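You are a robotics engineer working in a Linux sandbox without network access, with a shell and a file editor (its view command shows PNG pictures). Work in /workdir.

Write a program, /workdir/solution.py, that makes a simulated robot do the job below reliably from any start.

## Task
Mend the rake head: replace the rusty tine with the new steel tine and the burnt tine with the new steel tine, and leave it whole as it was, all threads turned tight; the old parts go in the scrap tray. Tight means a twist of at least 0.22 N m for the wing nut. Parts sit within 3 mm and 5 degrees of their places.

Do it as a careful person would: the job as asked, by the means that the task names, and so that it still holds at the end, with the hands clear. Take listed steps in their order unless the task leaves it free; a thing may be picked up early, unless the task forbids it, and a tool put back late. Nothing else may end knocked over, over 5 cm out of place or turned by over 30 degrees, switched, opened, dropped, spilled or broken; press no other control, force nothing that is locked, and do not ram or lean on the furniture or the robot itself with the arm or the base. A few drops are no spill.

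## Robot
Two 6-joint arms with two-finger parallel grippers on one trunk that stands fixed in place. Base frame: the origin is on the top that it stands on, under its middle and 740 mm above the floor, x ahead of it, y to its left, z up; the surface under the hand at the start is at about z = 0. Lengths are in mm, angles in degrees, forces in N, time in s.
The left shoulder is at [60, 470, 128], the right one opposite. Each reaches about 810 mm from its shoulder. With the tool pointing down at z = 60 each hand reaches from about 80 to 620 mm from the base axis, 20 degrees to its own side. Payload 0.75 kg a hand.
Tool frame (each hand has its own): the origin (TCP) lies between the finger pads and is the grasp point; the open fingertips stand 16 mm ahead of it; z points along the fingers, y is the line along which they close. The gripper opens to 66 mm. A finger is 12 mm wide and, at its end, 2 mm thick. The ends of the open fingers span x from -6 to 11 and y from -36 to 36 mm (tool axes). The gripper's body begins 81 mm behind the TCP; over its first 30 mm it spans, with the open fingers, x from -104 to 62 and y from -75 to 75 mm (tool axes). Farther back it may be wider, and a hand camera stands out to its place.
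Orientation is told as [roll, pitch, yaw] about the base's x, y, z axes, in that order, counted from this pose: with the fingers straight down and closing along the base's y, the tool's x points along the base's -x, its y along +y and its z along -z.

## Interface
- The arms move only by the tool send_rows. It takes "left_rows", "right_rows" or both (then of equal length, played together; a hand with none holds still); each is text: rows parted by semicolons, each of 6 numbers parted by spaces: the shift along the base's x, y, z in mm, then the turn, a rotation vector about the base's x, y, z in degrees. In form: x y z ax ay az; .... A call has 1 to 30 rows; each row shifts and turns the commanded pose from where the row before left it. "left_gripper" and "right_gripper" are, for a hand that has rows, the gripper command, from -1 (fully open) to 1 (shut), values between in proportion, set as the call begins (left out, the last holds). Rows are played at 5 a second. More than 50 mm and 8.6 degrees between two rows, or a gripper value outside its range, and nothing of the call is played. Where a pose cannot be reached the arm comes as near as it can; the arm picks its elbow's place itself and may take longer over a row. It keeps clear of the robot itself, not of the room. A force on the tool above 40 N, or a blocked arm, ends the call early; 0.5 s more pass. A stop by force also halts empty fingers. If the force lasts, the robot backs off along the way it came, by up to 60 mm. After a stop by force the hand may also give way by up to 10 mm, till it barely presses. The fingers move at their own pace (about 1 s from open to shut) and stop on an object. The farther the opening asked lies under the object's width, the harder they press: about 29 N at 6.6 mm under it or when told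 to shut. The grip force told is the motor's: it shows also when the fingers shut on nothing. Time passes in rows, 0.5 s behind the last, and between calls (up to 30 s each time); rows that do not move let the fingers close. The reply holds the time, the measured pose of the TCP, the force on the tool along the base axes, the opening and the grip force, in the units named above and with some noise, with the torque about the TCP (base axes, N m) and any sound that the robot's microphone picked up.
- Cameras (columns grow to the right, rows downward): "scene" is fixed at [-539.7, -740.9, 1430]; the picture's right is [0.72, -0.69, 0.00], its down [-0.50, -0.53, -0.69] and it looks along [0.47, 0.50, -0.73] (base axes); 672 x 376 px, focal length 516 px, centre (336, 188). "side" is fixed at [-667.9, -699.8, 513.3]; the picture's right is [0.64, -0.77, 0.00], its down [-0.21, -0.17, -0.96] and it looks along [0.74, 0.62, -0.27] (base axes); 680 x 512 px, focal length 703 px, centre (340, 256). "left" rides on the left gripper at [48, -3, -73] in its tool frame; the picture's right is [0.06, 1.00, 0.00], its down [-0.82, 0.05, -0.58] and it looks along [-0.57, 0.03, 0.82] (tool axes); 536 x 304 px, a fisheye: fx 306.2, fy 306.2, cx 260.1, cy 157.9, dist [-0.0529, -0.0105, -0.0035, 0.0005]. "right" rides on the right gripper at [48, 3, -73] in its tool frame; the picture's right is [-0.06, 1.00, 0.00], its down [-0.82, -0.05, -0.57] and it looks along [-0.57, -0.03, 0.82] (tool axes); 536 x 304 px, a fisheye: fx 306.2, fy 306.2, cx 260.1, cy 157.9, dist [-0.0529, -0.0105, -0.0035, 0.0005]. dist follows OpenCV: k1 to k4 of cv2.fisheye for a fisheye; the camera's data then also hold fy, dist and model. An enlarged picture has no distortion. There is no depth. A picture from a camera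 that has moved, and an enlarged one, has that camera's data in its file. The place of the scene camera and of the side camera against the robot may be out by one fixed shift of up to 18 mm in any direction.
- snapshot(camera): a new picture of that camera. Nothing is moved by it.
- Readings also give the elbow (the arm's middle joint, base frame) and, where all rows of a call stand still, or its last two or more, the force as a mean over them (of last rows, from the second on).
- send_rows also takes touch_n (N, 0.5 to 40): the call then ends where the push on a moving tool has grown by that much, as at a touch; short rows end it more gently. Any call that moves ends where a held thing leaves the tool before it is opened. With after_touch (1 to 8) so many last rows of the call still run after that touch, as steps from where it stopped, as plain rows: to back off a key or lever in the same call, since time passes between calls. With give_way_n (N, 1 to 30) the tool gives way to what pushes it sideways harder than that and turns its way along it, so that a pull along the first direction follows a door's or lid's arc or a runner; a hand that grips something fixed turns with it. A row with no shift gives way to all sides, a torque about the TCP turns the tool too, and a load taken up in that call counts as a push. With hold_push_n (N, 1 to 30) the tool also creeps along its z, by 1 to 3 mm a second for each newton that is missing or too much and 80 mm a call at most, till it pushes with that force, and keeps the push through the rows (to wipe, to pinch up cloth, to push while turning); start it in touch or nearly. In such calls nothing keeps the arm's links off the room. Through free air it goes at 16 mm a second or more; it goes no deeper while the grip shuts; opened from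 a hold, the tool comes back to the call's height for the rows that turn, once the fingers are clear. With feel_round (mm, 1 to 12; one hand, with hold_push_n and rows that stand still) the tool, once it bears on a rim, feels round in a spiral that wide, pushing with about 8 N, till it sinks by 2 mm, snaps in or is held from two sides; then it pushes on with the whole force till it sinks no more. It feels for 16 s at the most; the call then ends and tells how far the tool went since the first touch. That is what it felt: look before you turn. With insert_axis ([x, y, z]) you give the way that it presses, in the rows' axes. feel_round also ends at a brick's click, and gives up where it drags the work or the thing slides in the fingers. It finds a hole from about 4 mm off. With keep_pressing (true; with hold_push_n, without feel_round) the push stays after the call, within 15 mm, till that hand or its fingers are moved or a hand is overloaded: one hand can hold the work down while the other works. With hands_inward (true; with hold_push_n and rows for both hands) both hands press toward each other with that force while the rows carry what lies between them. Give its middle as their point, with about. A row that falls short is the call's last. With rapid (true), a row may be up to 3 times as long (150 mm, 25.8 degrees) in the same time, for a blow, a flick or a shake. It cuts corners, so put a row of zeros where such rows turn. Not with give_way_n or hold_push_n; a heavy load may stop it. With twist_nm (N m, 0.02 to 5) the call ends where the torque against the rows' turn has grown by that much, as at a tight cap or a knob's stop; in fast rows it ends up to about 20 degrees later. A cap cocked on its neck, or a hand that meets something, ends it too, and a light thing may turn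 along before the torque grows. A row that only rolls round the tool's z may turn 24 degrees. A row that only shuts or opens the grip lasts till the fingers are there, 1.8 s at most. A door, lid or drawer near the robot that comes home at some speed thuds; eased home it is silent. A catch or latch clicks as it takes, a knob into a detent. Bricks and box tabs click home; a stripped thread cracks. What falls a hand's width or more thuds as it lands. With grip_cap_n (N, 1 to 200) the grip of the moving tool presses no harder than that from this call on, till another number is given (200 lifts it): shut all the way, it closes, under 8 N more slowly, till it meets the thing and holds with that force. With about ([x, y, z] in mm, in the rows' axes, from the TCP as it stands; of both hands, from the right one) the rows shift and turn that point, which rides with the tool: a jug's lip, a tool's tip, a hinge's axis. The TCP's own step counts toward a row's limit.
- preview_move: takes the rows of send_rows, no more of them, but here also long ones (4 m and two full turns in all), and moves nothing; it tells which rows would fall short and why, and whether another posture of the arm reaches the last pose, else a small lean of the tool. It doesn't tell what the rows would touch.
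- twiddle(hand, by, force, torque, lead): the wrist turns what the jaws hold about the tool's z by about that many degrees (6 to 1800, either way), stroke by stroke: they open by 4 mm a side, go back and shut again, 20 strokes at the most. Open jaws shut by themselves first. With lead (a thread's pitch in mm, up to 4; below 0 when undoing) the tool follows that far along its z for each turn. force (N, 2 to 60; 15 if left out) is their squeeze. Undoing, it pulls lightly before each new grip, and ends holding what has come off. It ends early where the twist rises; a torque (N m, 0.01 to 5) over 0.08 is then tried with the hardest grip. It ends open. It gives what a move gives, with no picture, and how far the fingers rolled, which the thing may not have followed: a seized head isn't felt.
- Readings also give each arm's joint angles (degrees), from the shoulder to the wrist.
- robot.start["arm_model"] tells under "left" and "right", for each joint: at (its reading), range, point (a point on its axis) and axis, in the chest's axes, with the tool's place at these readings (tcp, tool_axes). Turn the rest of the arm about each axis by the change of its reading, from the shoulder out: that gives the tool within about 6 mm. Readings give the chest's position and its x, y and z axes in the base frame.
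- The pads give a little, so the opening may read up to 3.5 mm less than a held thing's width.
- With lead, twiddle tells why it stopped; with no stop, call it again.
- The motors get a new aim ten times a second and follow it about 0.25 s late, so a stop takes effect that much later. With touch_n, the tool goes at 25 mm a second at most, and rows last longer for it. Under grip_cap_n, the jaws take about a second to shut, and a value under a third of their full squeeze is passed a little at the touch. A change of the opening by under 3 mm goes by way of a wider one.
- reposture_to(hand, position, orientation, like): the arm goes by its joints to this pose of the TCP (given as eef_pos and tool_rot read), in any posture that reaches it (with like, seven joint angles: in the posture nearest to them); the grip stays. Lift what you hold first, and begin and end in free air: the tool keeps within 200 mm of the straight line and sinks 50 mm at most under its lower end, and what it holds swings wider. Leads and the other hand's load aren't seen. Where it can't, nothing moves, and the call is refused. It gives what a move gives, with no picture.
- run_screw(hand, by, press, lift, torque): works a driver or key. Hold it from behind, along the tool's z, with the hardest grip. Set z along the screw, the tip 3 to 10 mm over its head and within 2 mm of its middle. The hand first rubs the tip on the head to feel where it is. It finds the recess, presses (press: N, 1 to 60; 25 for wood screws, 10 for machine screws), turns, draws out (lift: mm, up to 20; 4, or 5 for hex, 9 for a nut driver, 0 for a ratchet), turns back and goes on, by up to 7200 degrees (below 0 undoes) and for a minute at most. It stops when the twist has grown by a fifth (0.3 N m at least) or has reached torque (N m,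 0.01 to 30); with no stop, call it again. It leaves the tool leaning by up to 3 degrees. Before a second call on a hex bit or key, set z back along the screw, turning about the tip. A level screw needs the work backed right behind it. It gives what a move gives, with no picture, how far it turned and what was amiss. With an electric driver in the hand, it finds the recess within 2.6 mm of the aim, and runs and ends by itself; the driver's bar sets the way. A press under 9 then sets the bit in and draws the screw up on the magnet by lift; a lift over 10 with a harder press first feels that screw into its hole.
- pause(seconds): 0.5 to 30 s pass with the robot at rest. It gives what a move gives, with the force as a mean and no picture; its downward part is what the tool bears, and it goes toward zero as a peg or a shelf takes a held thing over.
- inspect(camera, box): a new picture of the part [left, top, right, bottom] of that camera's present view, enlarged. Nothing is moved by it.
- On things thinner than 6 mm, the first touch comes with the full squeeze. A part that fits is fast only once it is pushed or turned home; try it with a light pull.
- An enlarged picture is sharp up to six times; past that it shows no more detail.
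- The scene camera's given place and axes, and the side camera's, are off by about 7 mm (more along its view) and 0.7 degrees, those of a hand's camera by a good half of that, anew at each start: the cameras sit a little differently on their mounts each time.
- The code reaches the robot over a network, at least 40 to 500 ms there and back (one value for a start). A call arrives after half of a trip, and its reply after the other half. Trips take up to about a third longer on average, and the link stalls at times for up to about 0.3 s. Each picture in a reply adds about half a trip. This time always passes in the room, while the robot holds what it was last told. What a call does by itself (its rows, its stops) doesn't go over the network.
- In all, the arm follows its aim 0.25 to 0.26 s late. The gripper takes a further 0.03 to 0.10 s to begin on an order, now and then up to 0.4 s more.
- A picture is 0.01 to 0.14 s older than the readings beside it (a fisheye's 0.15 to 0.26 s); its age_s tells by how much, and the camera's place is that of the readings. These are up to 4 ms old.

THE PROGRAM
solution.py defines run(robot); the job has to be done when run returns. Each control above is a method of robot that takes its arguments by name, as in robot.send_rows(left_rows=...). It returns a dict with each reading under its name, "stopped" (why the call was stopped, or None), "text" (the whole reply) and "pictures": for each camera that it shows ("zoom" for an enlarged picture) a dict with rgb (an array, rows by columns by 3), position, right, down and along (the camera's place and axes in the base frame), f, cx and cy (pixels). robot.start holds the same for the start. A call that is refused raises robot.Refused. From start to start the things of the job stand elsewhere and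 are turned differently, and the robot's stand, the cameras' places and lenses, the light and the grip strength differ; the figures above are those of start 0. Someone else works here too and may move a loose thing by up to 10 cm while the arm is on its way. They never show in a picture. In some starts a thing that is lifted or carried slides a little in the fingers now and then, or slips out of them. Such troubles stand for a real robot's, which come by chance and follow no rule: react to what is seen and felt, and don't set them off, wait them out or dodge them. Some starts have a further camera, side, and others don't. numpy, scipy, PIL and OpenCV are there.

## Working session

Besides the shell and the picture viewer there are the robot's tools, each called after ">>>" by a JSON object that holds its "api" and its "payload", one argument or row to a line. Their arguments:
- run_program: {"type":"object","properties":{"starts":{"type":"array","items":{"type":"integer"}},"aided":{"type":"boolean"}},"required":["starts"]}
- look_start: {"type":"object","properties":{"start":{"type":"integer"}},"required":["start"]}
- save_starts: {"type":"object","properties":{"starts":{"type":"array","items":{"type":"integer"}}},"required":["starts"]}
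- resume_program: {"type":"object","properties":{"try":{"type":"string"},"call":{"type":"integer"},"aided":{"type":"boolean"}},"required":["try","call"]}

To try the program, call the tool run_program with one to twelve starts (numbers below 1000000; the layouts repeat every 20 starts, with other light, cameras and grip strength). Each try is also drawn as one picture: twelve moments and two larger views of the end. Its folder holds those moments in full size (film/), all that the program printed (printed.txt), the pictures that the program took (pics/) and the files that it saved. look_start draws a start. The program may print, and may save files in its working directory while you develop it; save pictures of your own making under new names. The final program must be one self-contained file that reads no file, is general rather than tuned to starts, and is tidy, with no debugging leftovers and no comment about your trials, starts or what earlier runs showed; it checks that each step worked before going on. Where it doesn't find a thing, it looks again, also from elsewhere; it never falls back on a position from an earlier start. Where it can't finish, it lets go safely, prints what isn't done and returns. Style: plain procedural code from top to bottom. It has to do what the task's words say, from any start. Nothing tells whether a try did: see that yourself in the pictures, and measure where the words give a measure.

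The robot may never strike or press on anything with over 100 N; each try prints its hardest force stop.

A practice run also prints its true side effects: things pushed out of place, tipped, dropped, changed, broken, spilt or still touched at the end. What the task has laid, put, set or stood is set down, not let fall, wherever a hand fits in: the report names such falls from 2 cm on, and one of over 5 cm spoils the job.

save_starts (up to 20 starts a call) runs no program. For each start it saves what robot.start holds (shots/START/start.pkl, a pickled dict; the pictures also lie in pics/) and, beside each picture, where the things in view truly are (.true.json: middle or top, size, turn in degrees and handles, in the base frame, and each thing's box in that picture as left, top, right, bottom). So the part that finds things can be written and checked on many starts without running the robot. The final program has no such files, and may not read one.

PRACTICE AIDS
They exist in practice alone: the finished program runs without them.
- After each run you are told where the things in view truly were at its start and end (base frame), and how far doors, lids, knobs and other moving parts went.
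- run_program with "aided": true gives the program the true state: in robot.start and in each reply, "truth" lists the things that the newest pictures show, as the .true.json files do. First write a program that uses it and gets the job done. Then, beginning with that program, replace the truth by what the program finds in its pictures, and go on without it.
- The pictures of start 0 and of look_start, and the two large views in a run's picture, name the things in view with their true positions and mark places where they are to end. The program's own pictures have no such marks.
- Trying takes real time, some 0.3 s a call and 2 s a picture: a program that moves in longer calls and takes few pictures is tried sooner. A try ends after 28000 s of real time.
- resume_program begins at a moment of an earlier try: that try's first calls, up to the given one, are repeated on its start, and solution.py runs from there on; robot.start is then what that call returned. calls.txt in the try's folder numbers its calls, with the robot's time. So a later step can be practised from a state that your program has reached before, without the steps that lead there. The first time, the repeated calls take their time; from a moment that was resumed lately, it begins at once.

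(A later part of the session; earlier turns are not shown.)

```bash
cd /workdir; cat src/d_move.py src/e_bearings.py
```

```text
# ---------------------------------------------------------------- moving

def send(plans, **options):
    """Plays a list of commanded poses for each hand in the plans; returns why that stopped early, or None."""
    for first in range(0, max(map(len, plans.values())), 30):
        parts = {hand: poses[first:first + 30] for hand, poses in plans.items()}
        rows = {hand + '_rows': '; '.join(' '.join('%.3f' % value for value in gap(a, b))
                                          for a, b in zip([ARM[hand]['command']] + part, part))
                for hand, part in parts.items()}
        reading = WORLD['robot'].send_rows(**rows, **options)
        take_reading(reading)
        for hand, part in parts.items():
            ARM[hand]['command'] = read_pose(reading, hand) if reading['stopped'] else part[-1]
            ARM[hand]['friction_cov'] += np.diag(np.square(FRICTION_DRIFT)) * (20 if reading['stopped'] else 1)
        if reading['stopped']:
            return reading['stopped']
    return None


def true_angles(hand):
    return ARM[hand]['angles'] + joint_errors(hand, ARM[hand]['angles'])


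def lag_of(hand):
    """How far each joint stands behind its command."""
    arm = ARM[hand]
    aim = angles_for(hand, arm['command'], arm['angles'])
    return np.zeros(6) if aim is None else aim - arm['angles']


def sag_terms(hand, angles):
    pose, twists = kinematics(hand, angles)
    rise = np.linalg.solve(jacobian(twists, pose[:3, 3]), np.eye(6)[2])
    return np.column_stack([np.eye(6), np.diag(levers(hand, angles)), rise.clip(-.6, .6)])


def friction(hand, angles):
    """Each joint's sag at these angles and its dead band, as learnt from the moves so far."""
    return sag_terms(hand, angles) @ ARM[hand]['friction'][6:], ARM[hand]['friction'][:6].clip(.05)


def learn_friction(hand, way):
    """Learns from the lag of the joints that last turned a known way, or that lag more than was thought possible."""
    arm, lag = ARM[hand], lag_of(hand)
    sag, band = friction(hand, arm['angles'])
    way = np.where(way == 0, np.sign(lag - sag) * (np.abs(lag - sag) > band), way)
    terms, cov = np.hstack([np.diag(way), sag_terms(hand, arm['angles'])])[way != 0], arm['friction_cov']
    noise = np.diag(np.square([.08, .12, .15, .12, .15, .15])[way != 0])
    gain = cov @ terms.T @ np.linalg.inv(terms @ cov @ terms.T + noise)
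    arm['friction'] = arm['friction'] + gain @ (lag[way != 0] - terms @ arm['friction']).clip(-1, 1)
    arm['friction_cov'] = cov - gain @ terms @ cov


def commands(hand, path):
    """The poses to command for a path of true angles, each joint led by its friction; and how each ends up turning."""
    angles, true = ARM[hand]['angles'], true_angles(hand)
    sag, band = friction(hand, angles)
    ahead, error = ((lag_of(hand) - sag) / band).clip(-2, 2), joint_errors(hand, true)
    poses, last, run = [], angles, np.zeros(6)
    for target in path:
        target = angles + target - true - joint_errors(hand, target) + error
        way = np.sign(target - last) * (np.abs(target - last) > .015)
        ahead = np.where((way != 0) & (ahead * way < .7), way * .95, ahead)
        run = np.where(run * way < 0, 0, run) + target - last
        poses.append(kinematics(hand, target + friction(hand, target)[0] + band * ahead)[0])
        last = target
    return poses + poses[-1:], np.sign(run) * (np.abs(run) > 1)


def follow(paths, free=False, **options):
    """Takes each hand's joints along its path of true angles; in free air that teaches their friction."""
    count, plans, ways = max(3, *map(len, paths.values())), {}, {}
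    before = {hand: ARM[hand]['angles'] for hand in paths}
    for hand, path in paths.items():
        knots = np.linspace(0, len(path), count + 1)[1:]
        even = [np.interp(knots, range(len(path) + 1), joint) for joint in np.transpose([true_angles(hand), *path])]
        plans[hand], ways[hand] = commands(hand, np.transpose(even))
    stopped = send(plans, **options)
    for hand in paths if free and not stopped else ():
        moved = ARM[hand]['angles'] - before[hand]
        learn_friction(hand, np.sign(moved) * (np.abs(moved) > .08) if count == 3 else ways[hand])
    return stopped


def relaxed(hand):
    """The command under which the large joints neither push nor pull."""
    angles = ARM[hand]['angles']
    return kinematics(hand, angles + np.r_[friction(hand, angles)[0][:3], lag_of(hand)[3:]])[0]


def jaws(opening, *hands):
    return {hand + '_gripper': 1 - opening / 33 for hand in hands}


def grip(opening, *hands):
    """Eases the arms, then opens or shuts their hands."""
    send({hand: [relaxed(hand)] for hand in hands})
    send({hand: [ARM[hand]['command']] for hand in hands}, **jaws(opening, *hands))


def within_limits(hand, angles):
    if angles is None:
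        return False
    low, high = ARM[hand]['limits'].T
    read = angles - WORLD['state'][ARM[hand]['slot']][6:12]
    return bool(np.all((read > low + [3, 3, 25, 3, 3, 3]) & (read < high - 3)))


def posture_for(hand, goal):
    """The joint angles, elbow up, at which a hand reaches a pose, or None."""
    arm = ARM[hand]
    seed = np.array([0, 15, 85, 0, 80, 0.])
    ahead, wanted = (point - arm['points'][0] for point in (kinematics(hand, seed)[0][:3, 3], goal[:3, 3]))
    seed[0] = (np.arctan2(wanted[1], wanted[0]) - np.arctan2(ahead[1], ahead[0])) / RAD * arm['axes'][0, 2]
    seed[5] = gap(kinematics(hand, seed)[0], goal)[3:] @ kinematics(hand, seed)[1][3:, 5]
    angles = angles_for(hand, goal, seed)
    angles = None if angles is None else (angles + 180) % 360 - 180
    return angles if within_limits(hand, angles) else None


def straight(hand, angles, goal, speed):
    """The joint angles along a straight line to a goal, rolling the way that the wrist allows, or None."""
    start = kinematics(hand, angles)[0]
    across = np.cross(start[:3, 2], goal[:3, 2])
    swing = unit(across) * np.arctan2(norm(across), start[:3, 2] @ goal[:3, 2]) / RAD
    short, shift = rotvec(start[:3, :3].T @ rot(-swing) @ goal[:3, :3])[2], goal[:3, 3] - start[:3, 3]
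    for roll in (short, short - 360 * np.sign(short)):
        path, count = [angles], int(max(norm(shift) / speed, np.hypot(norm(swing), roll) / 6.5)) + 1
        for f in np.arange(1, count + 1) / count:
            pose = frame(start[:3, 3] + shift * f, rot(swing * f) @ start[:3, :3] @ rot(UP * roll * f))
            path.append(angles_for(hand, pose, path[-1]))
            if not within_limits(hand, path[-1]):
                break
        else:
            return path[1:]
    return None


def route(hand, goals, speed):
    path = [true_angles(hand)]
    for goal in goals:
        leg = straight(hand, path[-1], goal, speed)
        if leg is None:
            return None
        path += leg
    return path[1:]


def require(condition, complaint):
    if not condition:
        raise RuntimeError(complaint)


def move(*goals, speed=12, **options):
    """Moves hands in straight lines; each goal holds a true pose for each of them. Returns why it stopped, or None."""
    paths = {hand: route(hand, [goal[hand] for goal in goals], speed) for hand in goals[0]}
    require(all(paths.values()), 'a hand cannot reach its goal')
    return follow(paths, **options)


def lift(height, *hands, speed=12):
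    return move({hand: raised(pose_of(hand), height) for hand in hands}, speed=speed)


def correction(hand, goal, point, tolerance):
    """The angles that bring a point of the tool to where it is in the goal, by the wrist if that will do; or None."""
    angles = true_angles(hand)
    pose, twists = kinematics(hand, angles)
    error = np.r_[apply(goal, point) - apply(pose, point), gap(pose, goal)[3:]]
    if norm(error[:2]) < tolerance and abs(error[2]) < 1 + tolerance and norm(error[3:5]) < 1.5 and abs(error[5]) < 1.2:
        return None
    step = np.zeros(6)
    joints, rows = ([3, 4, 5], [0, 1, 5]) if abs(error[2]) < .8 + tolerance else ([1, 3, 4, 5], [0, 1, 2, 5])
    effect = jacobian(twists, apply(pose, point))
    step[joints] = np.linalg.solve(effect[np.ix_(rows, joints)], error[rows])
    if norm((error - effect @ step)[3:5]) < 1.2 and norm(error[:3]) < 8:
        return [angles + step]
    path = route(hand, [goal], 12)
    require(path, 'a hand cannot reach its goal')
    return path


def settle(goals, point=(0, 0, 0), tolerance=.6):
    """Brings each hand exactly to its goal, as judged at a point of the tool."""
    for _ in range(6):
        paths = {hand: path for hand, goal in goals.items() if (path := correction(hand, goal, point, tolerance))}
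        if not paths:
            break
        follow(paths, free=True)


def load_of(hand):
    """Points on a hand and on what it carries, in the tool's frame."""
    into = inverse(pose_of(hand))
    return np.vstack([apply(into @ pose_of(name), thing['shape']['hull']) for name, thing in THING.items()
                      if carrier_of(name) == hand and len(thing['shape']['hull'])])


def obstacles(hand, leave_out=()):
    return solids([name for name in THING if carrier_of(name) == hand] + list(leave_out)).values()


def travel(hand, goal, speed=35, **options):
    """Takes a hand through free air to a goal, by the simplest way that keeps clear of all things."""
    start, load, bodies = pose_of(hand), load_of(hand), obstacles(hand)
    margin = min(20, *(distance_to(bodies, apply(pose, load)).min() - 1.5 for pose in (start, goal)))
    ways = []
    stay, back, home = frame(), frame((-80, 0, 0)), frame((30, 110 * side_of(hand), 0))
    for first, last in ((stay, stay), (back, stay), (stay, back), (home, stay), (stay, home), (back, back), (home, home)):
        for height in (0, 170, 210, 250, 300):
            leave, arrive = (raised(pose, max(0, height - pose[2, 3])) for pose in (start, goal))
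            stops = [start, leave, first @ leave, last @ arrive, arrive, goal]
            ways.append([b for a, b in zip(stops, stops[1:]) if b is goal or norm(gap(a, b)) > 1])
    best = (-1, None)
    for way in ways:
        path = route(hand, way, speed)
        if path:
            poses = [kinematics(hand, (a + b) / 2)[0] for a, b in zip(path, path[1:])] + [goal]
            best = max(best, (min(distance_to(bodies, apply(pose, load)).min() for pose in poses), path), key=lambda b: b[0])
            if best[0] >= margin:
                break
    room, path = best
    require(path and room >= min(margin, 5), 'the %s hand has no free way' % hand)
    require(not follow({hand: path}, free=True, **options), 'the %s hand was stopped on its way' % hand)


def roll(hand, degrees, opening, wait, start, **options):
    """Turns the last joint alone from a commanded start, anticlockwise from above, after so many rows for the jaws."""
    count = int(abs(degrees) / 23) + 1
    poses = [start @ frame(rotation=rot(-UP * degrees * f)) for f in np.arange(1, count + 1) / count]
    return send({hand: [start] * wait + poses}, **jaws(opening, hand), **options)


# ---------------------------------------------------------------- getting one's bearings

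def side_of(hand):
    return np.sign(ARM[hand]['points'][0][1])


def other(hand):
    return HANDS[1 - HANDS.index(hand)]


def nearest_hand(point):
    return min(HANDS, key=lambda hand: norm((point - ARM[hand]['points'][0])[:2]))


def pointing_down(position, yaw=0.):
    return upright(position, yaw) @ frame(rotation=DOWN)


def on_rake(y, z):
    return apply(pose_of('rake'), (0, y, z))


def stand_aside(hand):
    """Takes a hand up to its own side, out of the other's way."""
    goal = pointing_down((260, 340 * side_of(hand), 290))
    if norm(gap(pose_of(hand), goal)[:3]) > 30:
        travel(hand, goal)


def lookouts(hand):
    """Views of the table from one high place after another."""
    for x, y, yaw in ((235, 230, 0), (235, 120, 0), (260, 400, 0), (280, 300, -90), (280, 250, 90), (330, 250, 180)):
        if y < 200:
            stand_aside(other(hand))
        travel(hand, pointing_down((x, y * side_of(hand), 315), yaw * side_of(hand)))
        yield take(hand)


def look_down_on(hand, point, height):
    """A picture from above a point, or from as near to that as the hand reaches."""
    stand_aside(other(hand))
    towards = unit((ARM[hand]['points'][0] - point) * [1, 1, 0])
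    poses = (pointing_down(point * [1, 1, 0] + towards * back + (-25, 0, height)) for back in range(0, 400, 20))
    travel(hand, next(pose for pose in poses if posture_for(hand, raised(pose, 10)) is not None))
    return look(hand)


def find_rake(view):
    """Finds the whole rake on its stand in a hand's picture, and with it the errors of that hand."""
    before, seen = memory(), search(view, 'stand', STAND, np.arange(-180, 180, 3))
    if seen is not None and 'stand' not in THING:
        note('stand', STAND, None, seen, [50, 50, 0, 0, 0, 20])
        note('rake', RAKE, 'stand', frame(), [.7, .7, .1, 0, 0, .1])
        note('strip', STRIP, 'rake', frame(UP * STRIP_SEAT), [.4, .4, .1, 0, 0, .1])
        for y in STUDS:
            note(('nut', y), NUT, 'rake', frame((0, y, NUT_SEAT)))
    if seen is not None and best_fit(view, ['stand', 'rake', 'strip'], [seen @ frame((0, y, 0)) for y in (0, -16, 16, -32, 32)]):
        return True
    recall(before)
    return False


def find_block(view):
    before, seen = memory(), search(view, 'block', BLOCK, np.arange(-45, 45, 6))
    if seen is not None:
        note('block', BLOCK, None, seen, [50, 50, 0, 0, 0, 90])
        if best_fit(view, ['block'], [seen @ upright((0, 0, 0), yaw) for yaw in (0, 90, -15, 15, 75, 105)]):
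            return True
    recall(before)
    return False


def find_tray(view):
    seen = search(view, 'tray', TRAY, np.arange(-45, 45, 5))
    if seen is not None:
        note('tray', TRAY, None, seen)
    return seen is not None


def find_others(view):
    """Looks for the tray and the block of new tines, as far as they are still missing; returns whether both are known."""
    return all(['tray' in THING or find_tray(view), 'block' in THING or find_block(view)])


def survey():
    """Finds the rake with each hand's camera, and the tray and the block with either."""
    for hand in HANDS:
        view = next((view for view in lookouts(hand) if find_fingers(view) and find_rake(view)), None)
        require(view, 'the %s hand does not see the rake' % hand)
        known = find_others(view)
    for hand in HANDS:
        known = known or any(fit(view, ['stand', 'rake', 'strip']) and find_others(view) for view in lookouts(hand))
    require(known, 'the scrap tray or the new tines are not to be seen')


# ---------------------------------------------------------------- holding things

def opening_of(hand):
    return reading_of(hand, 'gripper_width')


def in_hand(hand, name):
    return inverse(pose_of(hand)) @ pose_of(name)


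def carried_to(hand, name, goal):
    """The tool's pose that puts the thing in the hand at a goal."""
    return goal @ inverse(in_hand(hand, name))


def best_pose(hand, poses, leave_out=(), clear=40):
    """Of some poses for the tool, the one with room round it for which the wrist rolls least, or None."""
    load, bodies, ranked = load_of(hand), obstacles(hand, [*leave_out, other(hand) + ' body', other(hand) + ' fingers']), []
    for pose in poses:
        angles = posture_for(hand, pose)
        if angles is not None and posture_for(hand, raised(pose, clear)) is not None:
            ranked.append((min(20, distance_to(bodies, apply(pose, load)).min()) - abs(angles[5]) / 90, len(ranked), pose))
    return max(ranked)[2] if ranked else None
```

```bash
cd /workdir; cat src/f_nuts.py src/g_strip.py
```

```text
# ---------------------------------------------------------------- the wing nuts

NUT_OPEN = 54   # the opening that clears the wings
NUT_GRIP = 18   # the TCP's height over the nut's foot
THREAD = 2430   # how far a nut turns before it is off the thread


def nut_grasps(nut, height=0):
    pose = pose_of(nut)
    return [pointing_down(pose[:3, 3] + UP * (NUT_GRIP + height), yaw_of(pose) + flip) for flip in (0, 180)]


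def nearest_nut_grasp(hand, nut, height=0):
    return min(nut_grasps(nut, height), key=lambda pose: norm(gap(pose_of(hand), pose)[3:]))


def spot_nut(view, nut, spread):
    """Pinpoints an upright nut near its noted pose, trying all headings if need be."""
    thing, trials = dict(THING[nut]), []
    for yaw in range(0, 180, 30):
        note(nut, NUT, thing['on'], thing['pose'] @ upright((0, 0, 0), yaw))
        trials.append((pinpoint(view, nut, [*spread, 0, 0, 10]), THING[nut]['pose']))
        if trials[-1][0] > .45:
            break
    score, pose = max(trials, key=lambda trial: trial[0])
    note(nut, NUT, thing['on'], pose if score > .42 else thing['pose'])
    return score > .42


def holds_nut(hand):
    return abs(opening_of(hand) - (NUT_SPAN - 2)) < 2.5


def see_held_nut(view, nut):
    return holds_nut(view['hand']) and pinpoint(view, nut, [1.5, .5, 2.5, 2, 6, 6], 7) > .42


def reach_round_nut(hand, nut, grasp):
    """Brings the open jaws from above to either side of a nut's wing tips."""
    travel(hand, raised(grasp, 45), **jaws(NUT_OPEN, hand))
    require(spot_nut(look(hand), nut, [2.5, 2.5, 1.5]), 'a wing nut is not where it was')
    settle({hand: nearest_nut_grasp(hand, nut, 28)}, tolerance=1.5)
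    move({hand: nearest_nut_grasp(hand, nut)}, speed=7, free=True)
    centre_on_nut(hand, nut)


def centre_on_nut(hand, nut):
    require(spot_nut(look(hand), nut, [1.2, 1.2, 1.2]), 'the wing nut does not show between the jaws')
    settle({hand: nearest_nut_grasp(hand, nut)}, tolerance=.7)


def wrist_roll(hand, angles=None):
    """The last joint's angle, counted anticlockwise from above."""
    angles = ARM[hand]['angles'] if angles is None else angles
    return angles[5] * np.sign(kinematics(hand, angles)[1][5, 5])


def rolled_most_nearly(hand, poses, degrees):
    rolls = [(abs(wrist_roll(hand, angles) - degrees), k) for k, pose in enumerate(poses)
             if (angles := posture_for(hand, pose)) is not None]
    require(rolls, 'a stud is out of reach')
    return poses[min(rolls)[1]]


def stroke(hand, nut, way, press=0, **options):
    """Grips a nut and turns it as far as the wrist's quarter turn that way; returns how far, and why it stopped."""
    before = wrist_roll(hand)
    stopped = roll(hand, way * 90 - before, 0, 2, raised(relaxed(hand), -press), **options)
    turned = (wrist_roll(hand) - before) * (opening_of(hand) > 30)
    THING[nut]['pose'] = THING[nut]['pose'] @ upright(UP * PITCH * turned / 360, turned)
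    return turned, stopped


def swing_back(hand, way):
    roll(hand, -way * 180, NUT_OPEN, 1, relaxed(hand))


def unscrew(hand, nut):
    """Turns a nut off its stud and lifts it clear."""
    reach_round_nut(hand, nut, rolled_most_nearly(hand, nut_grasps(nut), -60))
    turned = 0
    for count in range(1, 30):
        turned += stroke(hand, nut, 1)[0]
        held = holds_nut(hand)
        if held and turned > THREAD and lift_nut(hand, nut):
            return
        swing_back(hand, 1)
        if count in (1, 4, 8) or not held or turned > THREAD - 400:
            loosen('rake', [.3, .3, .05, 0, 0, .05])
            centre_on_nut(hand, nut)
    require(False, 'a wing nut does not come off')


def lift_nut(hand, nut):
    """Pulls lightly at a nut and lifts it if it is off the thread; else leaves the hand where it was."""
    start = pose_of(hand)
    lift(8, hand, speed=3)
    if pose_of(hand)[2, 3] - start[2, 3] < 4:
        move({hand: start}, speed=5)
        return False
    move({hand: raised(start, 32)}, speed=8)
    note(nut, NUT, hand, frame(UP * NUT_GRIP, DOWN))
    require(see_held_nut(look(hand), nut), 'the wing nut has left the jaws')
    return True


def parking_place(hand, near):
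    """A spot of the table before the rake with room for a nut and, higher up, for the hand."""
    bodies = [*obstacles(hand, [other(hand) + ' body', other(hand) + ' fingers']), (inverse(strip_place()), STRIP['boxes'])]
    places = table_grid(0, 15).reshape(-1, 3)
    span = norm((places - ARM[hand]['points'][0])[:, :2])
    places = places[(span > 215) & (span < 470) & (places[:, 0] > 40) & (places[:, 0] < pose_of('stand')[0, 3] - 60)
                    & (np.abs(places[:, 1]) < 400)]
    room = np.minimum(distance_to(bodies, places) - 55, distance_to(bodies, places + UP * 125) - 125).clip(max=0)
    return places[(room - .02 * norm(places - near)).argmax()]


def park_nut(hand, nut):
    """Stands the nut in the hand on the table."""
    place = parking_place(hand, pose_of(nut)[:3, 3])
    tool = best_pose(hand, [pointing_down(place + UP * NUT_GRIP, yaw) for yaw in range(0, 360, 30)])
    require(tool is not None, 'there is no room to put a wing nut down')
    travel(hand, raised(tool, 40))
    require(see_held_nut(look(hand), nut), 'the wing nut has left the jaws')
    tool = carried_to(hand, nut, upright(place, yaw_of(pose_of(nut))))
    settle({hand: raised(tool, 12)}, tolerance=2)
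    move({hand: raised(tool, -6)}, speed=4)
    grip(NUT_OPEN, hand)
    note(nut, NUT, None, upright(pose_of(nut)[:3, 3] * [1, 1, 0], yaw_of(pose_of(nut))))
    lift(40, hand)
    require(spot_nut(look(hand), nut, [2, 2, 2]), 'the wing nut does not stand where it was put')


def take_nut_off(y):
    hand, nut = nearest_hand(on_rake(y, 0)), ('nut', y)
    stand_aside(other(hand))
    unscrew(hand, nut)
    park_nut(hand, nut)


def pick_up_nut(hand, nut):
    grasp = best_pose(hand, nut_grasps(nut), [nut])
    require(grasp is not None, 'a wing nut is out of reach')
    reach_round_nut(hand, nut, grasp)
    grip(0, hand)
    require(holds_nut(hand), 'the jaws missed a wing nut')
    note(nut, NUT, hand, frame(UP * NUT_GRIP, DOWN))
    lift(40, hand)
    require(see_held_nut(look(hand), nut), 'the wing nut has left the jaws')


def slip_nut_over(hand, nut, y):
    """Brings the nut in the hand over a stud, lowers it onto the start of the thread and lets go."""
    above = on_rake(y, STUD_TOP + 24 + NUT_GRIP)
    travel(hand, rolled_most_nearly(hand, [pointing_down(above, yaw) for yaw in range(0, 360, 15)], 90))
    yaw = yaw_of(pose_of(nut))
    at = lambda height: {hand: carried_to(hand, nut, upright(on_rake(y, STUD_TOP + height), yaw))}
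    for _ in range(4):
        for _ in range(2):
            view = look(hand)
            require(see_held_nut(view, nut), 'the wing nut has left the jaws')
            anchor(view, 'rake', STUD, (0, y, STUD_TOP))
            settle(at(22), in_hand(hand, nut)[:3, 3], 1.2)
        settle(at(5), in_hand(hand, nut)[:3, 3], .4)
        move(at(-12), speed=3)
        for degrees in (-30, 30, 0):
            see_held_nut(look(hand), nut)
            if pose_of(nut)[2, 3] < on_rake(y, STUD_TOP - 3)[2]:
                grip(NUT_OPEN, hand)
                note(nut, NUT, 'rake', upright((0, y, STUD_TOP - 6), yaw_of(pose_of(nut)) - yaw_of(pose_of('rake'))))
                return
            roll(hand, degrees, 0, 0, ARM[hand]['command'])
        move(at(22), speed=8)
    require(False, 'a wing nut does not go onto its stud')


def twist_of(hand):
    return reading_of(hand, 'wrist_torque')[2]


def nut_height(nut):
    return THING[nut]['pose'][2, 3] - NUT_SEAT


def screw_down(hand, nut):
    """Turns a nut down its stud and tight."""
    idle = []
    centre_on_nut(hand, nut)
    for count in range(1, 30):
        if stroke(hand, nut, -1, 7 if nut_height(nut) > 6 else 3, twist_nm=.13)[1]:
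            break
        idle.append(twist_of(hand))
        held = holds_nut(hand)
        swing_back(hand, -1)
        if count % 3 == 1 or not held:
            loosen('rake', [.3, .3, .05, 0, 0, .05])
            centre_on_nut(hand, nut)
    else:
        require(False, 'a wing nut does not go down its stud')
    friction_twist = np.median(idle) if idle else .1
    twists = []
    while len(twists) < 2 or np.mean(twists[-2:]) < .31:
        require(len(twists) < 25 and holds_nut(hand), 'a wing nut does not come tight')
        roll(hand, -3, 0, 0, ARM[hand]['command'])
        twists.append(twist_of(hand) - friction_twist)
    grip(NUT_OPEN, hand)
    lift(35, hand)
    require(spot_nut(look(hand), nut, [1, 1, 1.5]) and abs(nut_height(nut)) < 2, 'a wing nut is not down on the strip')


def put_nut_on(y):
    hand, nut = nearest_hand(on_rake(y, 0)), ('nut', y)
    stand_aside(other(hand))
    pick_up_nut(hand, nut)
    slip_nut_over(hand, nut, y)
    screw_down(hand, nut)


# ---------------------------------------------------------------- the keeper strip, which both hands carry by its ends

STRIP_OPEN = 46
STRIP_GRIP = 20  # the TCP's height over the strip's underside
END_HOLE = STUDS[-1]


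def strip_place():
    """Where the strip is to lie meanwhile: alongside the rake and midway between the arms."""
    stand = pose_of('stand')
    return upright(apply(stand, (-125, inverse(stand)[1, 3], 0)), yaw_of(stand))


def strip_grasps(pose, half=END_HOLE):
    """Each tool's pose at its end hole of a strip at this pose, with the camera looking inward."""
    return {hand: pointing_down(apply(pose, (0, half * side_of(hand), STRIP_GRIP)), yaw_of(pose) - 90 * side_of(hand))
            for hand in HANDS}


def strip_at(pose):
    """Each tool's pose with which the carried strip is at this pose."""
    grasps = strip_grasps(pose, norm(gap(pose_of('left end'), pose_of('right end'))[:3]) / 2)
    return {hand: grasps[hand] @ frame(UP * STRIP_GRIP - in_hand(hand, hand + ' end')[:3, 3]) for hand in HANDS}


def carried_strip():
    """The level pose of the carried strip."""
    left, right = (pose_of(hand + ' end')[:3, 3] for hand in HANDS)
    return upright((left + right) / 2, np.arctan2(*(left - right)[:2] * [-1, 1]) / RAD)


def see_strip(hand):
    """Fits the strip by its edges and, along its length, by its end hole or the stud in that."""
    view, y = look(hand, needed=['strip']), END_HOLE * side_of(hand)
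    if view['good'] and THING['strip']['on'] == 'rake':
        anchor(view, 'rake', STUD, (0, y, STUD_TOP), floor=NUT_SEAT)
    elif view['good']:
        anchor(view, 'strip', HOLE, (0, y, STRIP_HEIGHT), 2.5)
    return view['good']


def holds_strip(hand):
    return abs(opening_of(hand) - (STRIP_WIDTH - 1)) < 2.5


def see_held_strip(hand):
    """Finds anew how a hand holds its end of the strip; returns the picture."""
    loosen(hand + ' end', [.3, 1, 1, 1.5, .7, .5])
    view = look(hand, needed=[hand + ' end'])
    require(holds_strip(hand) and view['good'], 'the keeper strip has left the jaws')
    anchor(view, hand + ' end', HOLE, (0, 0, STRIP_HEIGHT), 2)
    return view


def pick_up_strip():
    for hand in HANDS:
        travel(hand, raised(strip_grasps(pose_of('strip'))[hand], 45), **jaws(STRIP_OPEN, hand))
        require(see_strip(hand), 'the keeper strip is not where it was')
    settle(strip_grasps(raised(pose_of('strip'), 26)), tolerance=1.5)
    move(strip_grasps(pose_of('strip')), speed=7, free=True)
    require(all([see_strip(hand) for hand in HANDS]), 'the keeper strip is not between the jaws')
    settle(strip_grasps(pose_of('strip')))
    grip(0, *HANDS)
    require(all(map(holds_strip, HANDS)), 'the jaws missed the keeper strip')
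    for hand in HANDS:
        end = pose_of('strip') @ upright((0, END_HOLE * side_of(hand), 0), 90 + 90 * side_of(hand))
        note(hand + ' end', STRIP_END, hand, inverse(pose_of(hand)) @ end, [1, 1, 1, 0, 0, 0])
    del THING['strip']
    lift(42, *HANDS, speed=4)
    for hand in HANDS:
        see_held_strip(hand)


def carry_strip(*poses):
    """Carries the strip through some level poses, turning it by small steps."""
    stops = [carried_strip()]
    for pose in poses:
        start, step = stops[-1], gap(stops[-1], pose)
        count = int(abs(step[5]) / 5) + 1
        stops += [upright(start[:3, 3] + step[:3] * f, yaw_of(start) + step[5] * f) for f in np.arange(1, count + 1) / count]
    require(not move(*map(strip_at, stops[1:]), speed=16), 'the keeper strip met something on its way')


def let_go_of_strip():
    grip(STRIP_OPEN, *HANDS)
    for hand in HANDS:
        del THING[hand + ' end']
    lift(45, *HANDS)


def take_strip_off():
    loosen('strip', [.5, .5, 0, 0, 0, .15])
    pick_up_strip()
    carry_strip(raised(pose_of('rake') @ frame((-125, 0, 0)), STUD_TOP + 14), raised(strip_place(), 25))
    for hand in HANDS:
        see_held_strip(hand)
    move(strip_at(raised(strip_place(), -6)), speed=5)
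    note('strip', STRIP, None, strip_place(), [3, 3, 0, 0, 0, 1])
    let_go_of_strip()
    require(all([see_strip(hand) for hand in HANDS]), 'the keeper strip does not lie where it was put')


def put_strip_on():
    loosen('strip', [2, 2, 0, 0, 0, 1])
    pick_up_strip()
    over = lambda x, y, z: pose_of('rake') @ frame((x, y, z))
    carry_strip(over(-125, 0, STUD_TOP + 14))
    for x, y in ((0, 0), (0, 0), (1, 0), (-1, 0), (0, 1), (0, -1)):
        carry_strip(over(-45, 0, STUD_TOP + 14))
        loosen('rake', [.4, .4, .05, 0, 0, .08])
        for hand in HANDS:
            anchor(see_held_strip(hand), 'rake', STUD, (0, END_HOLE * side_of(hand), STUD_TOP))
        carry_strip(over(x, y, STUD_TOP + 12))
        for hand in HANDS:
            see_held_strip(hand)
        settle(strip_at(over(x, y, STUD_TOP + 6)), UP * STRIP_GRIP, .4)
        move(strip_at(over(x, y, STUD_TOP - 14)), speed=3)
        if all(pose_of(hand + ' end')[2, 3] < STUD_TOP - 7 for hand in HANDS):
            break
        move(strip_at(over(x, y, STUD_TOP + 14)), speed=5)
    else:
        require(False, 'the keeper strip does not go over the studs')
    move(strip_at(over(0, 0, STRIP_SEAT - 6)), speed=4)
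    note('strip', STRIP, 'rake', frame(UP * STRIP_SEAT), [.5, .5, 2, .5, .5, .15])
    let_go_of_strip()
    require(all([see_strip(hand) for hand in HANDS]) and abs(pose_of('strip')[2, 3] - STRIP_SEAT) < 2.5,
            'the keeper strip is not down on the tines')
    note('strip', STRIP, 'rake', frame(UP * STRIP_SEAT), [.5, .5, .1, 0, 0, .15])
```

```bash
cd /workdir; cat src/h_tines.py src/y_run.py; cat dev/harness.py dev/build.sh dev/top.txt dev/ed.py dev/off.py
```

```text
# ---------------------------------------------------------------- the tines

TINE_OPEN = 28
TINE_RISE = TINE_LENGTH - HEAD_HEIGHT  # how far a seated tine rises before its tip is out
PINCH = np.array([2.8, 0, 11])         # the point of the tool at which a tine's head is held
BLOCK_HEADS = [(x, y, 127) for x in (-25, 25) for y in (-28, 28)]


def tine_yaw(hand):
    """The heading with the fingers on either side of the row of studs, and the camera toward the shoulder."""
    return yaw_of(pose_of('rake')) - 90 * side_of(hand)


def tine_grasp(hand, head, lean):
    """The tool's pose at a standing tine's head, with the wrist leaning to the camera's side."""
    return upright(head - UP * (5.5 - lean / 16), tine_yaw(hand)) @ frame(rotation=rot((0, -lean, 0)) @ DOWN) @ frame(-PINCH)


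def lean_at(hand, y):
    """The least lean with which a hand reaches high enough to draw a tine through a hole of the rake."""
    top = on_rake(y, STRIP_SEAT + TINE_RISE + 16)
    return next((lean for lean in range(0, 46, 2) if posture_for(hand, tine_grasp(hand, top, lean)) is not None), 90)


def head_colours():
    """The colour of each tine's head, from the picture that sees it from most nearly above."""
    best = {y: (0, None) for y in TINE_HOLES}
    disc = np.array([[(x, y, 0) for x in range(-3, 4)] for y in range(-3, 4)])
    for hand in HANDS:
        view = look_down_on(hand, on_rake(100 * side_of(hand), 0), 250)
        for y in TINE_HOLES:
            pixels = project(view, on_rake(y, STRIP_SEAT) + disc)
            steepness = unit(view['pose'][:3, 3] - on_rake(y, STRIP_SEAT))[2]
            if (pixels > 0).all() and (pixels < view['size'] - 1).all() and steepness > best[y][0]:
                best[y] = steepness, np.median(sample(view['rgb'], pixels), (0, 1))
    return {y: colour for y, (_, colour) in best.items() if colour is not None}


def find_bad_tines():
    """The holes of the rusty tine and of the burnt one."""
    colours = head_colours()
    burnt = min(colours, key=lambda y: colours[y].mean())
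    rusty = max((y for y in colours if y != burnt), key=lambda y: chroma(colours[y]) @ (1, -1))
    return rusty, burnt


def holds_tine(hand):
    return abs(opening_of(hand) - (HEAD_WIDTH - 1.5)) < 2


def see_held_tine(view, name, swings=(0,), floor=-1):
    """Finds how a tine hangs in the jaws, in which it swings easily; returns whether it shows."""
    hand, trials = view['hand'], []
    pivot = THING[name]['pose'] @ frame(-UP * 5)
    for swing in swings:
        note(name, TINE, hand, frame(pivot[:3, 3], rot((0, swing, 0)) @ pivot[:3, :3]) @ frame(UP * 5))
        spread = [1, .4, 1.5, .8, 1.5 if len(swings) == 1 else 3, 0]
        trials.append((pinpoint(view, name, spread, 7, floor), THING[name]['pose']))
    score, pose = max(trials, key=lambda trial: trial[0])
    note(name, TINE, hand, pose if score > .38 else pivot @ frame(UP * 5))
    return holds_tine(hand) and score > .38


def see_standing_tine(view, name, spread=1.5):
    return pinpoint(view, name, [spread, spread, 0, 0, 0, 0], floor=pose_of(name)[2, 3] - (
        52 if THING[name]['on'] == 'block' else HEAD_HEIGHT + 1)) > .36


def pinch_tine(hand, name, lean):
    """Grips the head of a standing tine."""
    grasp = lambda: tine_grasp(hand, pose_of(name)[:3, 3], lean)
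    travel(hand, raised(grasp(), 45), **jaws(TINE_OPEN, hand))
    look(hand, needed=[THING[name]['on']])
    settle({hand: raised(grasp(), 18)}, PINCH, 1.2)
    require(see_standing_tine(look(hand), name) or THING[name]['on'] == 'rake', 'a new tine is not where it was')
    move({hand: grasp()}, speed=6, free=True)
    settle({hand: grasp()}, PINCH, .8)
    grip(0, hand)
    require(holds_tine(hand), 'the jaws missed a tine')
    note(name, TINE, hand, inverse(grasp()) @ upright(pose_of(name)[:3, 3], tine_yaw(hand)))


def draw_tine(hand, rise):
    """Draws the tine in the hand straight up out of its hole."""
    start = pose_of(hand)
    lift(rise, hand, speed=7)
    require(holds_tine(hand) and pose_of(hand)[2, 3] > start[2, 3] + rise - 7, 'a tine does not come out')


def pull_from_rake(hand, name, y):
    require(lean_at(hand, y) < 90, 'a tine is out of reach')
    stand_aside(other(hand))
    note(name, TINE, 'rake', frame((0, y, STRIP_SEAT)))
    pinch_tine(hand, name, lean_at(hand, y))
    draw_tine(hand, TINE_RISE + 14)
    loosen('rake', [.5, .5, .05, 0, 0, .1])
    look(hand)
    move({hand: frame(pose_of('rake')[:3, 0] * -70) @ pose_of(hand)})


def arc_over_tray(hand, name, yaw, aside):
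    """The upright tool's poses in which a tine with its tip on the tray's floor turns in the jaws till it lies."""
    held, length = THING[name]['pose'], TINE_LENGTH - 5
    first = np.arctan2(-held[0, 2], -held[2, 2])
    return [upright(pose_of('tray')[:3, 3], yaw)
            @ frame((length * np.sin(slant) - 52, aside, TRAY_FLOOR + length * np.cos(slant)), DOWN)
            @ frame(-apply(held, -UP * 5)) for slant in np.linspace(first, 86 * RAD, 9)]


def lay_in_tray(hand, name, aside):
    """Stands the tine's tip on the tray's floor and lowers its head."""
    note('swung tine', TINE, hand, frame(THING[name]['pose'][:3, 3], DOWN))
    view = look_down_on(hand, pose_of('tray')[:3, 3], 270)
    require(find_tray(view), 'the scrap tray is not where it was')
    ends = [arc_over_tray(hand, name, yaw_of(pose_of('tray')) + k, aside)[-1] for k in range(0, 360, 90)]
    end = best_pose(hand, [raised(end, 110) for end in ends], ['tray'])
    require(end is not None, 'the scrap tray is out of reach')
    travel(hand, raised(arc_over_tray(hand, name, yaw_of(end), aside)[0], 55))
    del THING['swung tine']
    require(see_held_tine(look(hand), name, range(8, -48, -8)), 'an old tine has left the jaws')
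    arc = arc_over_tray(hand, name, yaw_of(end), aside)
    move({hand: raised(arc[0], 12)}, free=True)
    move({hand: raised(arc[0], -5)}, speed=3)
    offset = np.clip(pose_of(hand)[2, 3] - arc[0][2, 3], -4, 6) - 2
    move(*[{hand: raised(pose, offset)} for pose in arc[1:]], speed=7)
    look(hand)
    grip(TINE_OPEN, hand)
    del THING[name]
    lift(90, hand, speed=20)
    look(hand)


def take_from_block(hand, name, lean):
    """Draws one of the new tines out of the block."""
    loosen('block', [2, 2, 0, 0, 0, 1])
    view, trials = look_down_on(hand, pose_of('block')[:3, 3], 225), []
    for head in BLOCK_HEADS:
        note(name, TINE, 'block', frame(head))
        trials.append((pinpoint(view, name, [1.5, 1.5, 0, 0, 0, 0], floor=75), THING[name]['pose']))
    note(name, TINE, 'block', max(trials, key=lambda trial: trial[0])[1])
    pinch_tine(hand, name, lean)
    draw_tine(hand, 55)


def insert_tine(hand, name, y):
    """Threads the tine in the hand through a hole of the rake, seats it and lets go."""
    at = lambda x, rise: {hand: carried_to(hand, name, upright(apply(pose_of('rake'), (x, y, STRIP_SEAT + rise)), tine_yaw(hand)))}
    tip = lambda: apply(THING[name]['pose'], -UP * TINE_LENGTH)
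    travel(hand, at(-55, TINE_RISE + 13)[hand])
    look(hand)
    for _ in range(4):
        move(at(-11, TINE_RISE + 12), free=True)
        look(hand)
        view = take(hand, apply(pose_of(name), -UP * 40), 200)
        require(see_held_tine(view, name), 'a new tine has left the jaws')
        anchor(view, 'rake', HOLE, (0, y, BEAM_TOP))
        settle(at(0, TINE_RISE + 5), tip(), .6)
        look(hand)
        move(at(0, TINE_RISE - 16), speed=3)
        look(hand)
        if apply(pose_of(hand), tip())[2] < BEAM_TOP - 9:
            break
        move(at(0, TINE_RISE + 12), speed=6)
    else:
        require(False, 'a new tine does not go into its hole')
    move(at(0, -4), speed=7)
    look(hand)
    grip(TINE_OPEN, hand)
    note(name, TINE, 'rake', frame((0, y, STRIP_SEAT)))
    lift(45, hand)
    pinpoint(look(hand), name, [1, 1, 3, 0, 0, 0], floor=BEAM_TOP - 1)
    del THING[name]


def scrap_tine(y, aside):
    hand = nearest_hand(pose_of('tray')[:3, 3])
    pull_from_rake(hand, 'old tine', y)
    lay_in_tray(hand, 'old tine', aside)


def fit_new_tine(y, by_way_of):
    """Puts a new tine into a hole; where the block's hand is too far from that, the other hand passes it on."""
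    hand = nearest_hand(pose_of('block')[:3, 3])
    if lean_at(hand, y) > 14:
        pull_from_rake(other(hand), 'new tine', by_way_of)
        insert_tine(other(hand), 'new tine', y)
        y = by_way_of
    take_from_block(hand, 'new tine', lean_at(hand, y))
    insert_tine(hand, 'new tine', y)


def run(robot):
    set_up(robot)
    survey()
    for y in STUDS:
        take_nut_off(y)
    take_strip_off()
    rusty, burnt = find_bad_tines()
    scrap_tine(rusty, -22)
    fit_new_tine(rusty, None)
    scrap_tine(burnt, 22)
    fit_new_tine(burnt, rusty)
    put_strip_on()
    for y in STUDS:
        put_nut_on(y)
    for hand in HANDS:
        stand_aside(hand)


# ======================= development harness =======================
import os, pickle, time, traceback, functools
np.set_printoptions(suppress=True, linewidth=220, precision=2)
_T = open('trace.txt', 'w', buffering=1); _D = dict(depth=0, calls=0, log=[], step=0, skip=0, t0=time.time(), pic=0)
def _f(v):
    if isinstance(v, np.ndarray) and v.shape == (4, 4): return '<%.1f %.1f %.1f y%.1f t%.1f>' % (*v[:3, 3], yaw_of(v), min(tilt_of(v), 180 - tilt_of(v)))
    if isinstance(v, dict): return 'view%s' % v.get('n', '') if 'rgb' in v else ' '.join(k[0] + _f(x) for k, x in v.items())
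    if isinstance(v, float): return '%.2f' % v
    if isinstance(v, (list, tuple)): return '[%s]' % ','.join(map(_f, v)) if len(v) < 8 else '[%d]' % len(v)
    return str(v)[:90]
def tr(*a): _T.write('%4d ' % _D['calls'] + ' ' * _D['depth'] + ' '.join(x if isinstance(x, str) else _f(x) for x in a) + '\n')
class _Proxy:
    def __init__(s, r): s.r = r; s.start = r.start; s.Refused = r.Refused
    def __getattr__(s, n):
        def f(**k):
            r = getattr(s.r, n)(**k); _D['calls'] += 1
            _D['log'].append(dict(name=n, args=k, n=_D['calls'], r={a: b for a, b in r.items() if a not in ('pictures',)}))
            if r.get('stopped'): tr('STOP', r['stopped'][:110])
            for key in r:
                if 'sound' in key or 'heard' in key or 'microphone' in key: tr('SOUND', key, str(r[key]))
            return r
        return f
def _overlay(v, names=()):
    im = v.get('im')
    if im is None: im = v['im'] = cv2.resize(v['rgb'].clip(0, 255).astype(np.uint8), None, fx=v['sc'], fy=v['sc'], interpolation=cv2.INTER_CUBIC)
    def dot(p, col): q = np.round((p + .5) * v['sc'] - .5).astype(int).clip(-9, 9999); cv2.rectangle(im, tuple(q.tolist()), tuple(q.tolist()), col, -1)
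    if not names:
        for n, (local, normal, seen, found, reach) in v.get('matches', {}).items():
            px = project(v, apply(pose_of(n), local))
            for p, f, e in zip(px, found, np.abs(((seen - px) * normal).sum(1))): dot(p, (0, 255, 0) if f and e < 1.5 else (255, 255, 0) if f else (255, 0, 0))
    for n in names:
        T = pose_of(n); c = THING[n]['shape']['contour']; P = apply(T, c[:, :3]); f = (c[:, 6:9] @ T[:3, :3].T * unit(v['pose'][:3, 3] - P)).sum(1)
        for p in project(v, P[(f > c[:, 9]) & (f < c[:, 10])]): dot(p, (255, 0, 255))
    cv2.imwrite('v%04d.jpg' % v['n'], im[..., ::-1], [1, 88])
def _state(): return dict(world={k: v for k, v in WORLD.items() if k != 'robot'}, arm=ARM, thing=THING)
def _wrap(name, after=None, quiet=False):
    f = globals().get(name)
    if f is None: return
    def g(*a, **k):
        if not quiet: tr(name, *a, *['%s=%s' % (x, _f(y)) for x, y in k.items()])
        pre = pose_of(a[0]['hand']) if name == 'fit' else None
        _D['depth'] += 1
        try: r = f(*a, **k)
        finally: _D['depth'] -= 1
        if after: after(r, a, k, pre)
        return r
    globals()[name] = g
def _a_take(r, a, k, pre):
    r['n'] = _D['calls']; r['sc'] = 2 if r['dist'] is not None else 1
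    pickle.dump(dict(_state(), view=dict(r, rgb=r['rgb'].astype(np.uint8))), open('s%04d.pkl' % r['n'], 'wb'))
def _a_fit(r, a, k, pre):
    v = a[0]; tr('fit', v, r, gap(pre, pose_of(v['hand'])), ' '.join('%s %.2f' % (n, s) for n, s in v['share'].items())); _overlay(v)
def _a_pin(r, a, k, pre):
    p = THING[a[1]]['pose']; on = THING[a[1]]['on']
    tr('pin', a[0], a[1], float(r), 'on', str(on), p[:3, 3], rotvec(p[:3, :3] @ (DOWN if p[2, 2] < 0 else np.eye(3))))
    if r > .35: _overlay(a[0], [a[1]])
def _hs(h): return 'F%s Tz%.2f w%.1f' % (np.array(reading_of(h, 'force')), reading_of(h, 'wrist_torque')[2], reading_of(h, 'gripper_width'))
def _a_go(r, a, k, pre):
    goals = {a[0]: a[1]} if isinstance(a[0], str) else [x for x in a if isinstance(x, dict)][-1]
    for h, goal in goals.items(): tr(' = off', gap(goal, pose_of(h)), _hs(h))
def _a_follow(r, a, k, pre):
    _D['log'][-1]['follow'] = {h: dict(err=p[-1] - true_angles(h), lag=lag_of(h), fric=friction(h, ARM[h]['angles']), free=k.get('free'), n=len(p)) for h, p in a[0].items()}
_wrap('take', _a_take, True); _wrap('fit', _a_fit, True); _wrap('pinpoint', _a_pin, True); _wrap('follow', _a_follow, True)
for _n in ('move', 'settle', 'travel'): _wrap(_n, _a_go)
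_wrap('roll', lambda r, a, k, pre: tr('roll', _f(a[1]), pose_of(a[0]), _hs(a[0])), True)
_wrap('grip', lambda r, a, k, pre: [tr('grip', _f(a[0]), pose_of(h), _hs(h)) for h in a[1:]], True)
_wrap('search', lambda r, a, k, pre: tr('search', a[1], r if r is not None else 'None'), True)
def _top(name):
    f = globals().get(name)
    if f is None: return
    def g(*a, **k):
        if _D['depth']: return f(*a, **k)
        _D['step'] += 1
        if _D['step'] <= _D['skip']: return _D['results'][_D['step']]
        tr('==== step', _D['step'], name, *a, 'real %.0f' % (time.time() - _D['t0'])); _D['depth'] += 1
        try: r = f(*a, **k)
        finally: _D['depth'] -= 1
        _D.setdefault('results', {})[_D['step']] = r
        pickle.dump(dict(_state(), step=_D['step'], calls=_D['calls'], results=_D['results']), open('ck%02d_%d.pkl' % (_D['step'], _D['calls']), 'wb'))
        return r
    globals()[name] = g
for _n in TOP: _top(_n)
_run, _set_up = run, set_up
def set_up(robot):
    if RESUME is None: return _set_up(robot)
    c = pickle.load(open(RESUME, 'rb')); WORLD.update(c['world'], robot=robot); ARM.update(c['arm']); THING.update(c['thing'])
    _D.update(skip=c['step'], calls=c['calls'], results=c['results'])
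    for n, t in THING.items():
        for s in ('STAND', 'RAKE', 'STRIP', 'STRIP_END', 'NUT', 'TINE', 'BLOCK', 'TRAY', 'HAND', 'TRUNK'):
            if 'tips' not in t['shape'] and t['shape']['boxes'].shape == globals()[s]['boxes'].shape and np.allclose(t['shape']['boxes'], globals()[s]['boxes'], atol=1.5): t['shape'] = globals()[s]
def run(robot):
    try:
        _run(_Proxy(robot))
        if 'extra' in globals(): extra()
    except Exception:
        tr(traceback.format_exc()); print(traceback.format_exc().splitlines()[-1])
    finally:
        tr('END real %.0f' % (time.time() - _D['t0'])); pickle.dump(_D['log'], open('log.pkl', 'wb'))
#!/bin/bash
# build.sh final | build.sh dev [resume.pkl|-] [extra.py]
cd /workdir
cat src/[a-y]*.py > solution.py
if [ "$1" != final ]; then
  if [ -n "$2" ] && [ "$2" != - ]; then echo -e "\nRESUME = '$(realpath $2)'" >> solution.py; else echo -e "\nRESUME = None" >> solution.py; fi
  echo "TOP = '$(cat dev/top.txt)'.split()" >> solution.py
  [ -n "$3" ] && cat $3 >> solution.py
  cat dev/harness.py >> solution.py
fi
python3 -m py_compile solution.py && wc -l solution.py
survey take_nut_off take_strip_off find_bad_tines scrap_tine fit_new_tine put_strip_on put_nut_on tine_test
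def sub(p,old,new):
    s=open(p).read();assert s.count(old)==1,(p,old,s.count(old));open(p,'w').write(s.replace(old,new))
def between(p,a,b,new):
    s=open(p).read();assert s.count(a)==1,(a,s.count(a));i=s.index(a);j=s.index(b,i) if b else len(s);open(p,'w').write(s[:i]+new+s[j:])
S,M,C,D,E,F,G,H,Y=['/workdir/src/'+n+'.py' for n in 'a_shapes b_model c_sight d_move e_bearings f_nuts g_strip h_tines y_run'.split()]
"offline helpers: load the program's parts and old pictures"
import sys,glob,json,pickle,types,time
for _f in sorted(glob.glob('/workdir/src/[a-y]*.py')): exec(compile(open(_f).read(),_f,'exec'))
np.set_printoptions(suppress=True,linewidth=200,precision=2)
def loadpic(f):
    c=json.load(open(f[:-4]+'.json'));c['rgb']=cv2.imread(f)[...,::-1].copy();return c
def begin(st):
    s=pickle.load(open(f'/workdir/shots/{st}/start.pkl','rb'));set_up(types.SimpleNamespace(start=s));return s
def oldpics(d):
    L=pickle.load(open(d+'/log.pkl','rb'));fs=[f for f in sorted(glob.glob(d+'/pics/*.png')) if '000_' not in f]
    E=[e for e in L if e['r']['pics']];assert len(E)==len(fs),(len(E),len(fs))
    return [(f,e['args'].get('camera'),e['last']) for f,e in zip(fs,E)]
def oldview(f,h,r):
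    WORLD['reading']=r;set_read_pose(h,read_pose(r,h),np.array(r[h+'_joint angles'])[JOINTS]);return view_of(h,loadpic(f))
def ortho(v,T,z,half,step=.1,gain=1.3):
    g=np.arange(-half,half+1e-6,step);P=np.stack(np.broadcast_arrays(g[:,None],g[None,:],z),-1)
    im=(sample(v['rgb'],project(v,apply(T,P)))*gain).clip(0,255).astype(np.uint8).copy()
    for k in range(-int(half)//5*5,int(half)+1,5):
        i=int(round((k+half)/step))
        if 0<=i<len(g): im[i,::6]=(255,255,0) if k else (255,0,0);im[::6,i]=(255,255,0) if k else (255,0,0)
    return im
def overlay(v,sc=1,names=None):
    im=cv2.resize(v['rgb'].clip(0,255).astype(np.uint8),None,fx=sc,fy=sc,interpolation=cv2.INTER_CUBIC)
    for n,(local,normal,seen,found,reach) in v.get('matches',{}).items():
        px=project(v,apply(pose_of(n),local));e=np.abs(((seen-px)*normal).sum(1))
        for p,f,ee in zip(px,found,e):
            q=np.round((p+.5)*sc-.5).astype(int)
            cv2.rectangle(im,tuple(q.tolist()),tuple((q+(sc>1 or v['dist'] is None)).tolist()),(0,255,0) if f and ee<1.5 else (255,255,0) if f else (255,0,0),-1)
    return im
def sheet(ims,cols,out,labels=None):
    h=max(i.shape[0] for i in ims);w=max(i.shape[1] for i in ims);W=np.zeros((h*((len(ims)+cols-1)//cols),w*cols,3),np.uint8)
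    for k,i in enumerate(ims):
        i=i.copy()
        if labels: cv2.putText(i,str(labels[k]),(2,12),0,.42,(255,255,0),1,cv2.LINE_AA)
        W[k//cols*h:k//cols*h+i.shape[0],k%cols*w:k%cols*w+i.shape[1]]=i
    cv2.imwrite('/workdir/pics/'+out,W[...,::-1])
def contour_on(im,v,name,col=(255,255,0),sc=1):
    T=pose_of(name);c=THING[name]['shape']['contour'];P=apply(T,c[:,:3]);f=(c[:,6:9]@T[:3,:3].T*unit(v['pose'][:3,3]-P)).sum(1)
    for p in project(v,P[(f>c[:,9])&(f<c[:,10])]):
        q=np.round((p+.5)*sc-.5).astype(int);cv2.rectangle(im,tuple(q.tolist()),tuple((q+1).tolist()),col,-1)
    return im
def snap(run,n):
    s=pickle.load(open(f'/workdir/runs/{run}/s{n:04d}.pkl','rb'));WORLD.update(s['world']);ARM.clear();ARM.update(s['arm']);THING.clear();THING.update(s['thing'])
    v=s['view'];v['rgb']=v['rgb'].astype(np.float32);return v
def show(items,cols=2,sc=.85,out='a.png'):
    ims=[cv2.imread('/workdir/runs/%s/v%04d.jpg'%(r,n))[...,::-1] for r,n in items]
    sheet([cv2.resize(i,None,fx=sc,fy=sc,interpolation=cv2.INTER_AREA) for i in ims],cols,out,['%s %d'%i for i in items])
```

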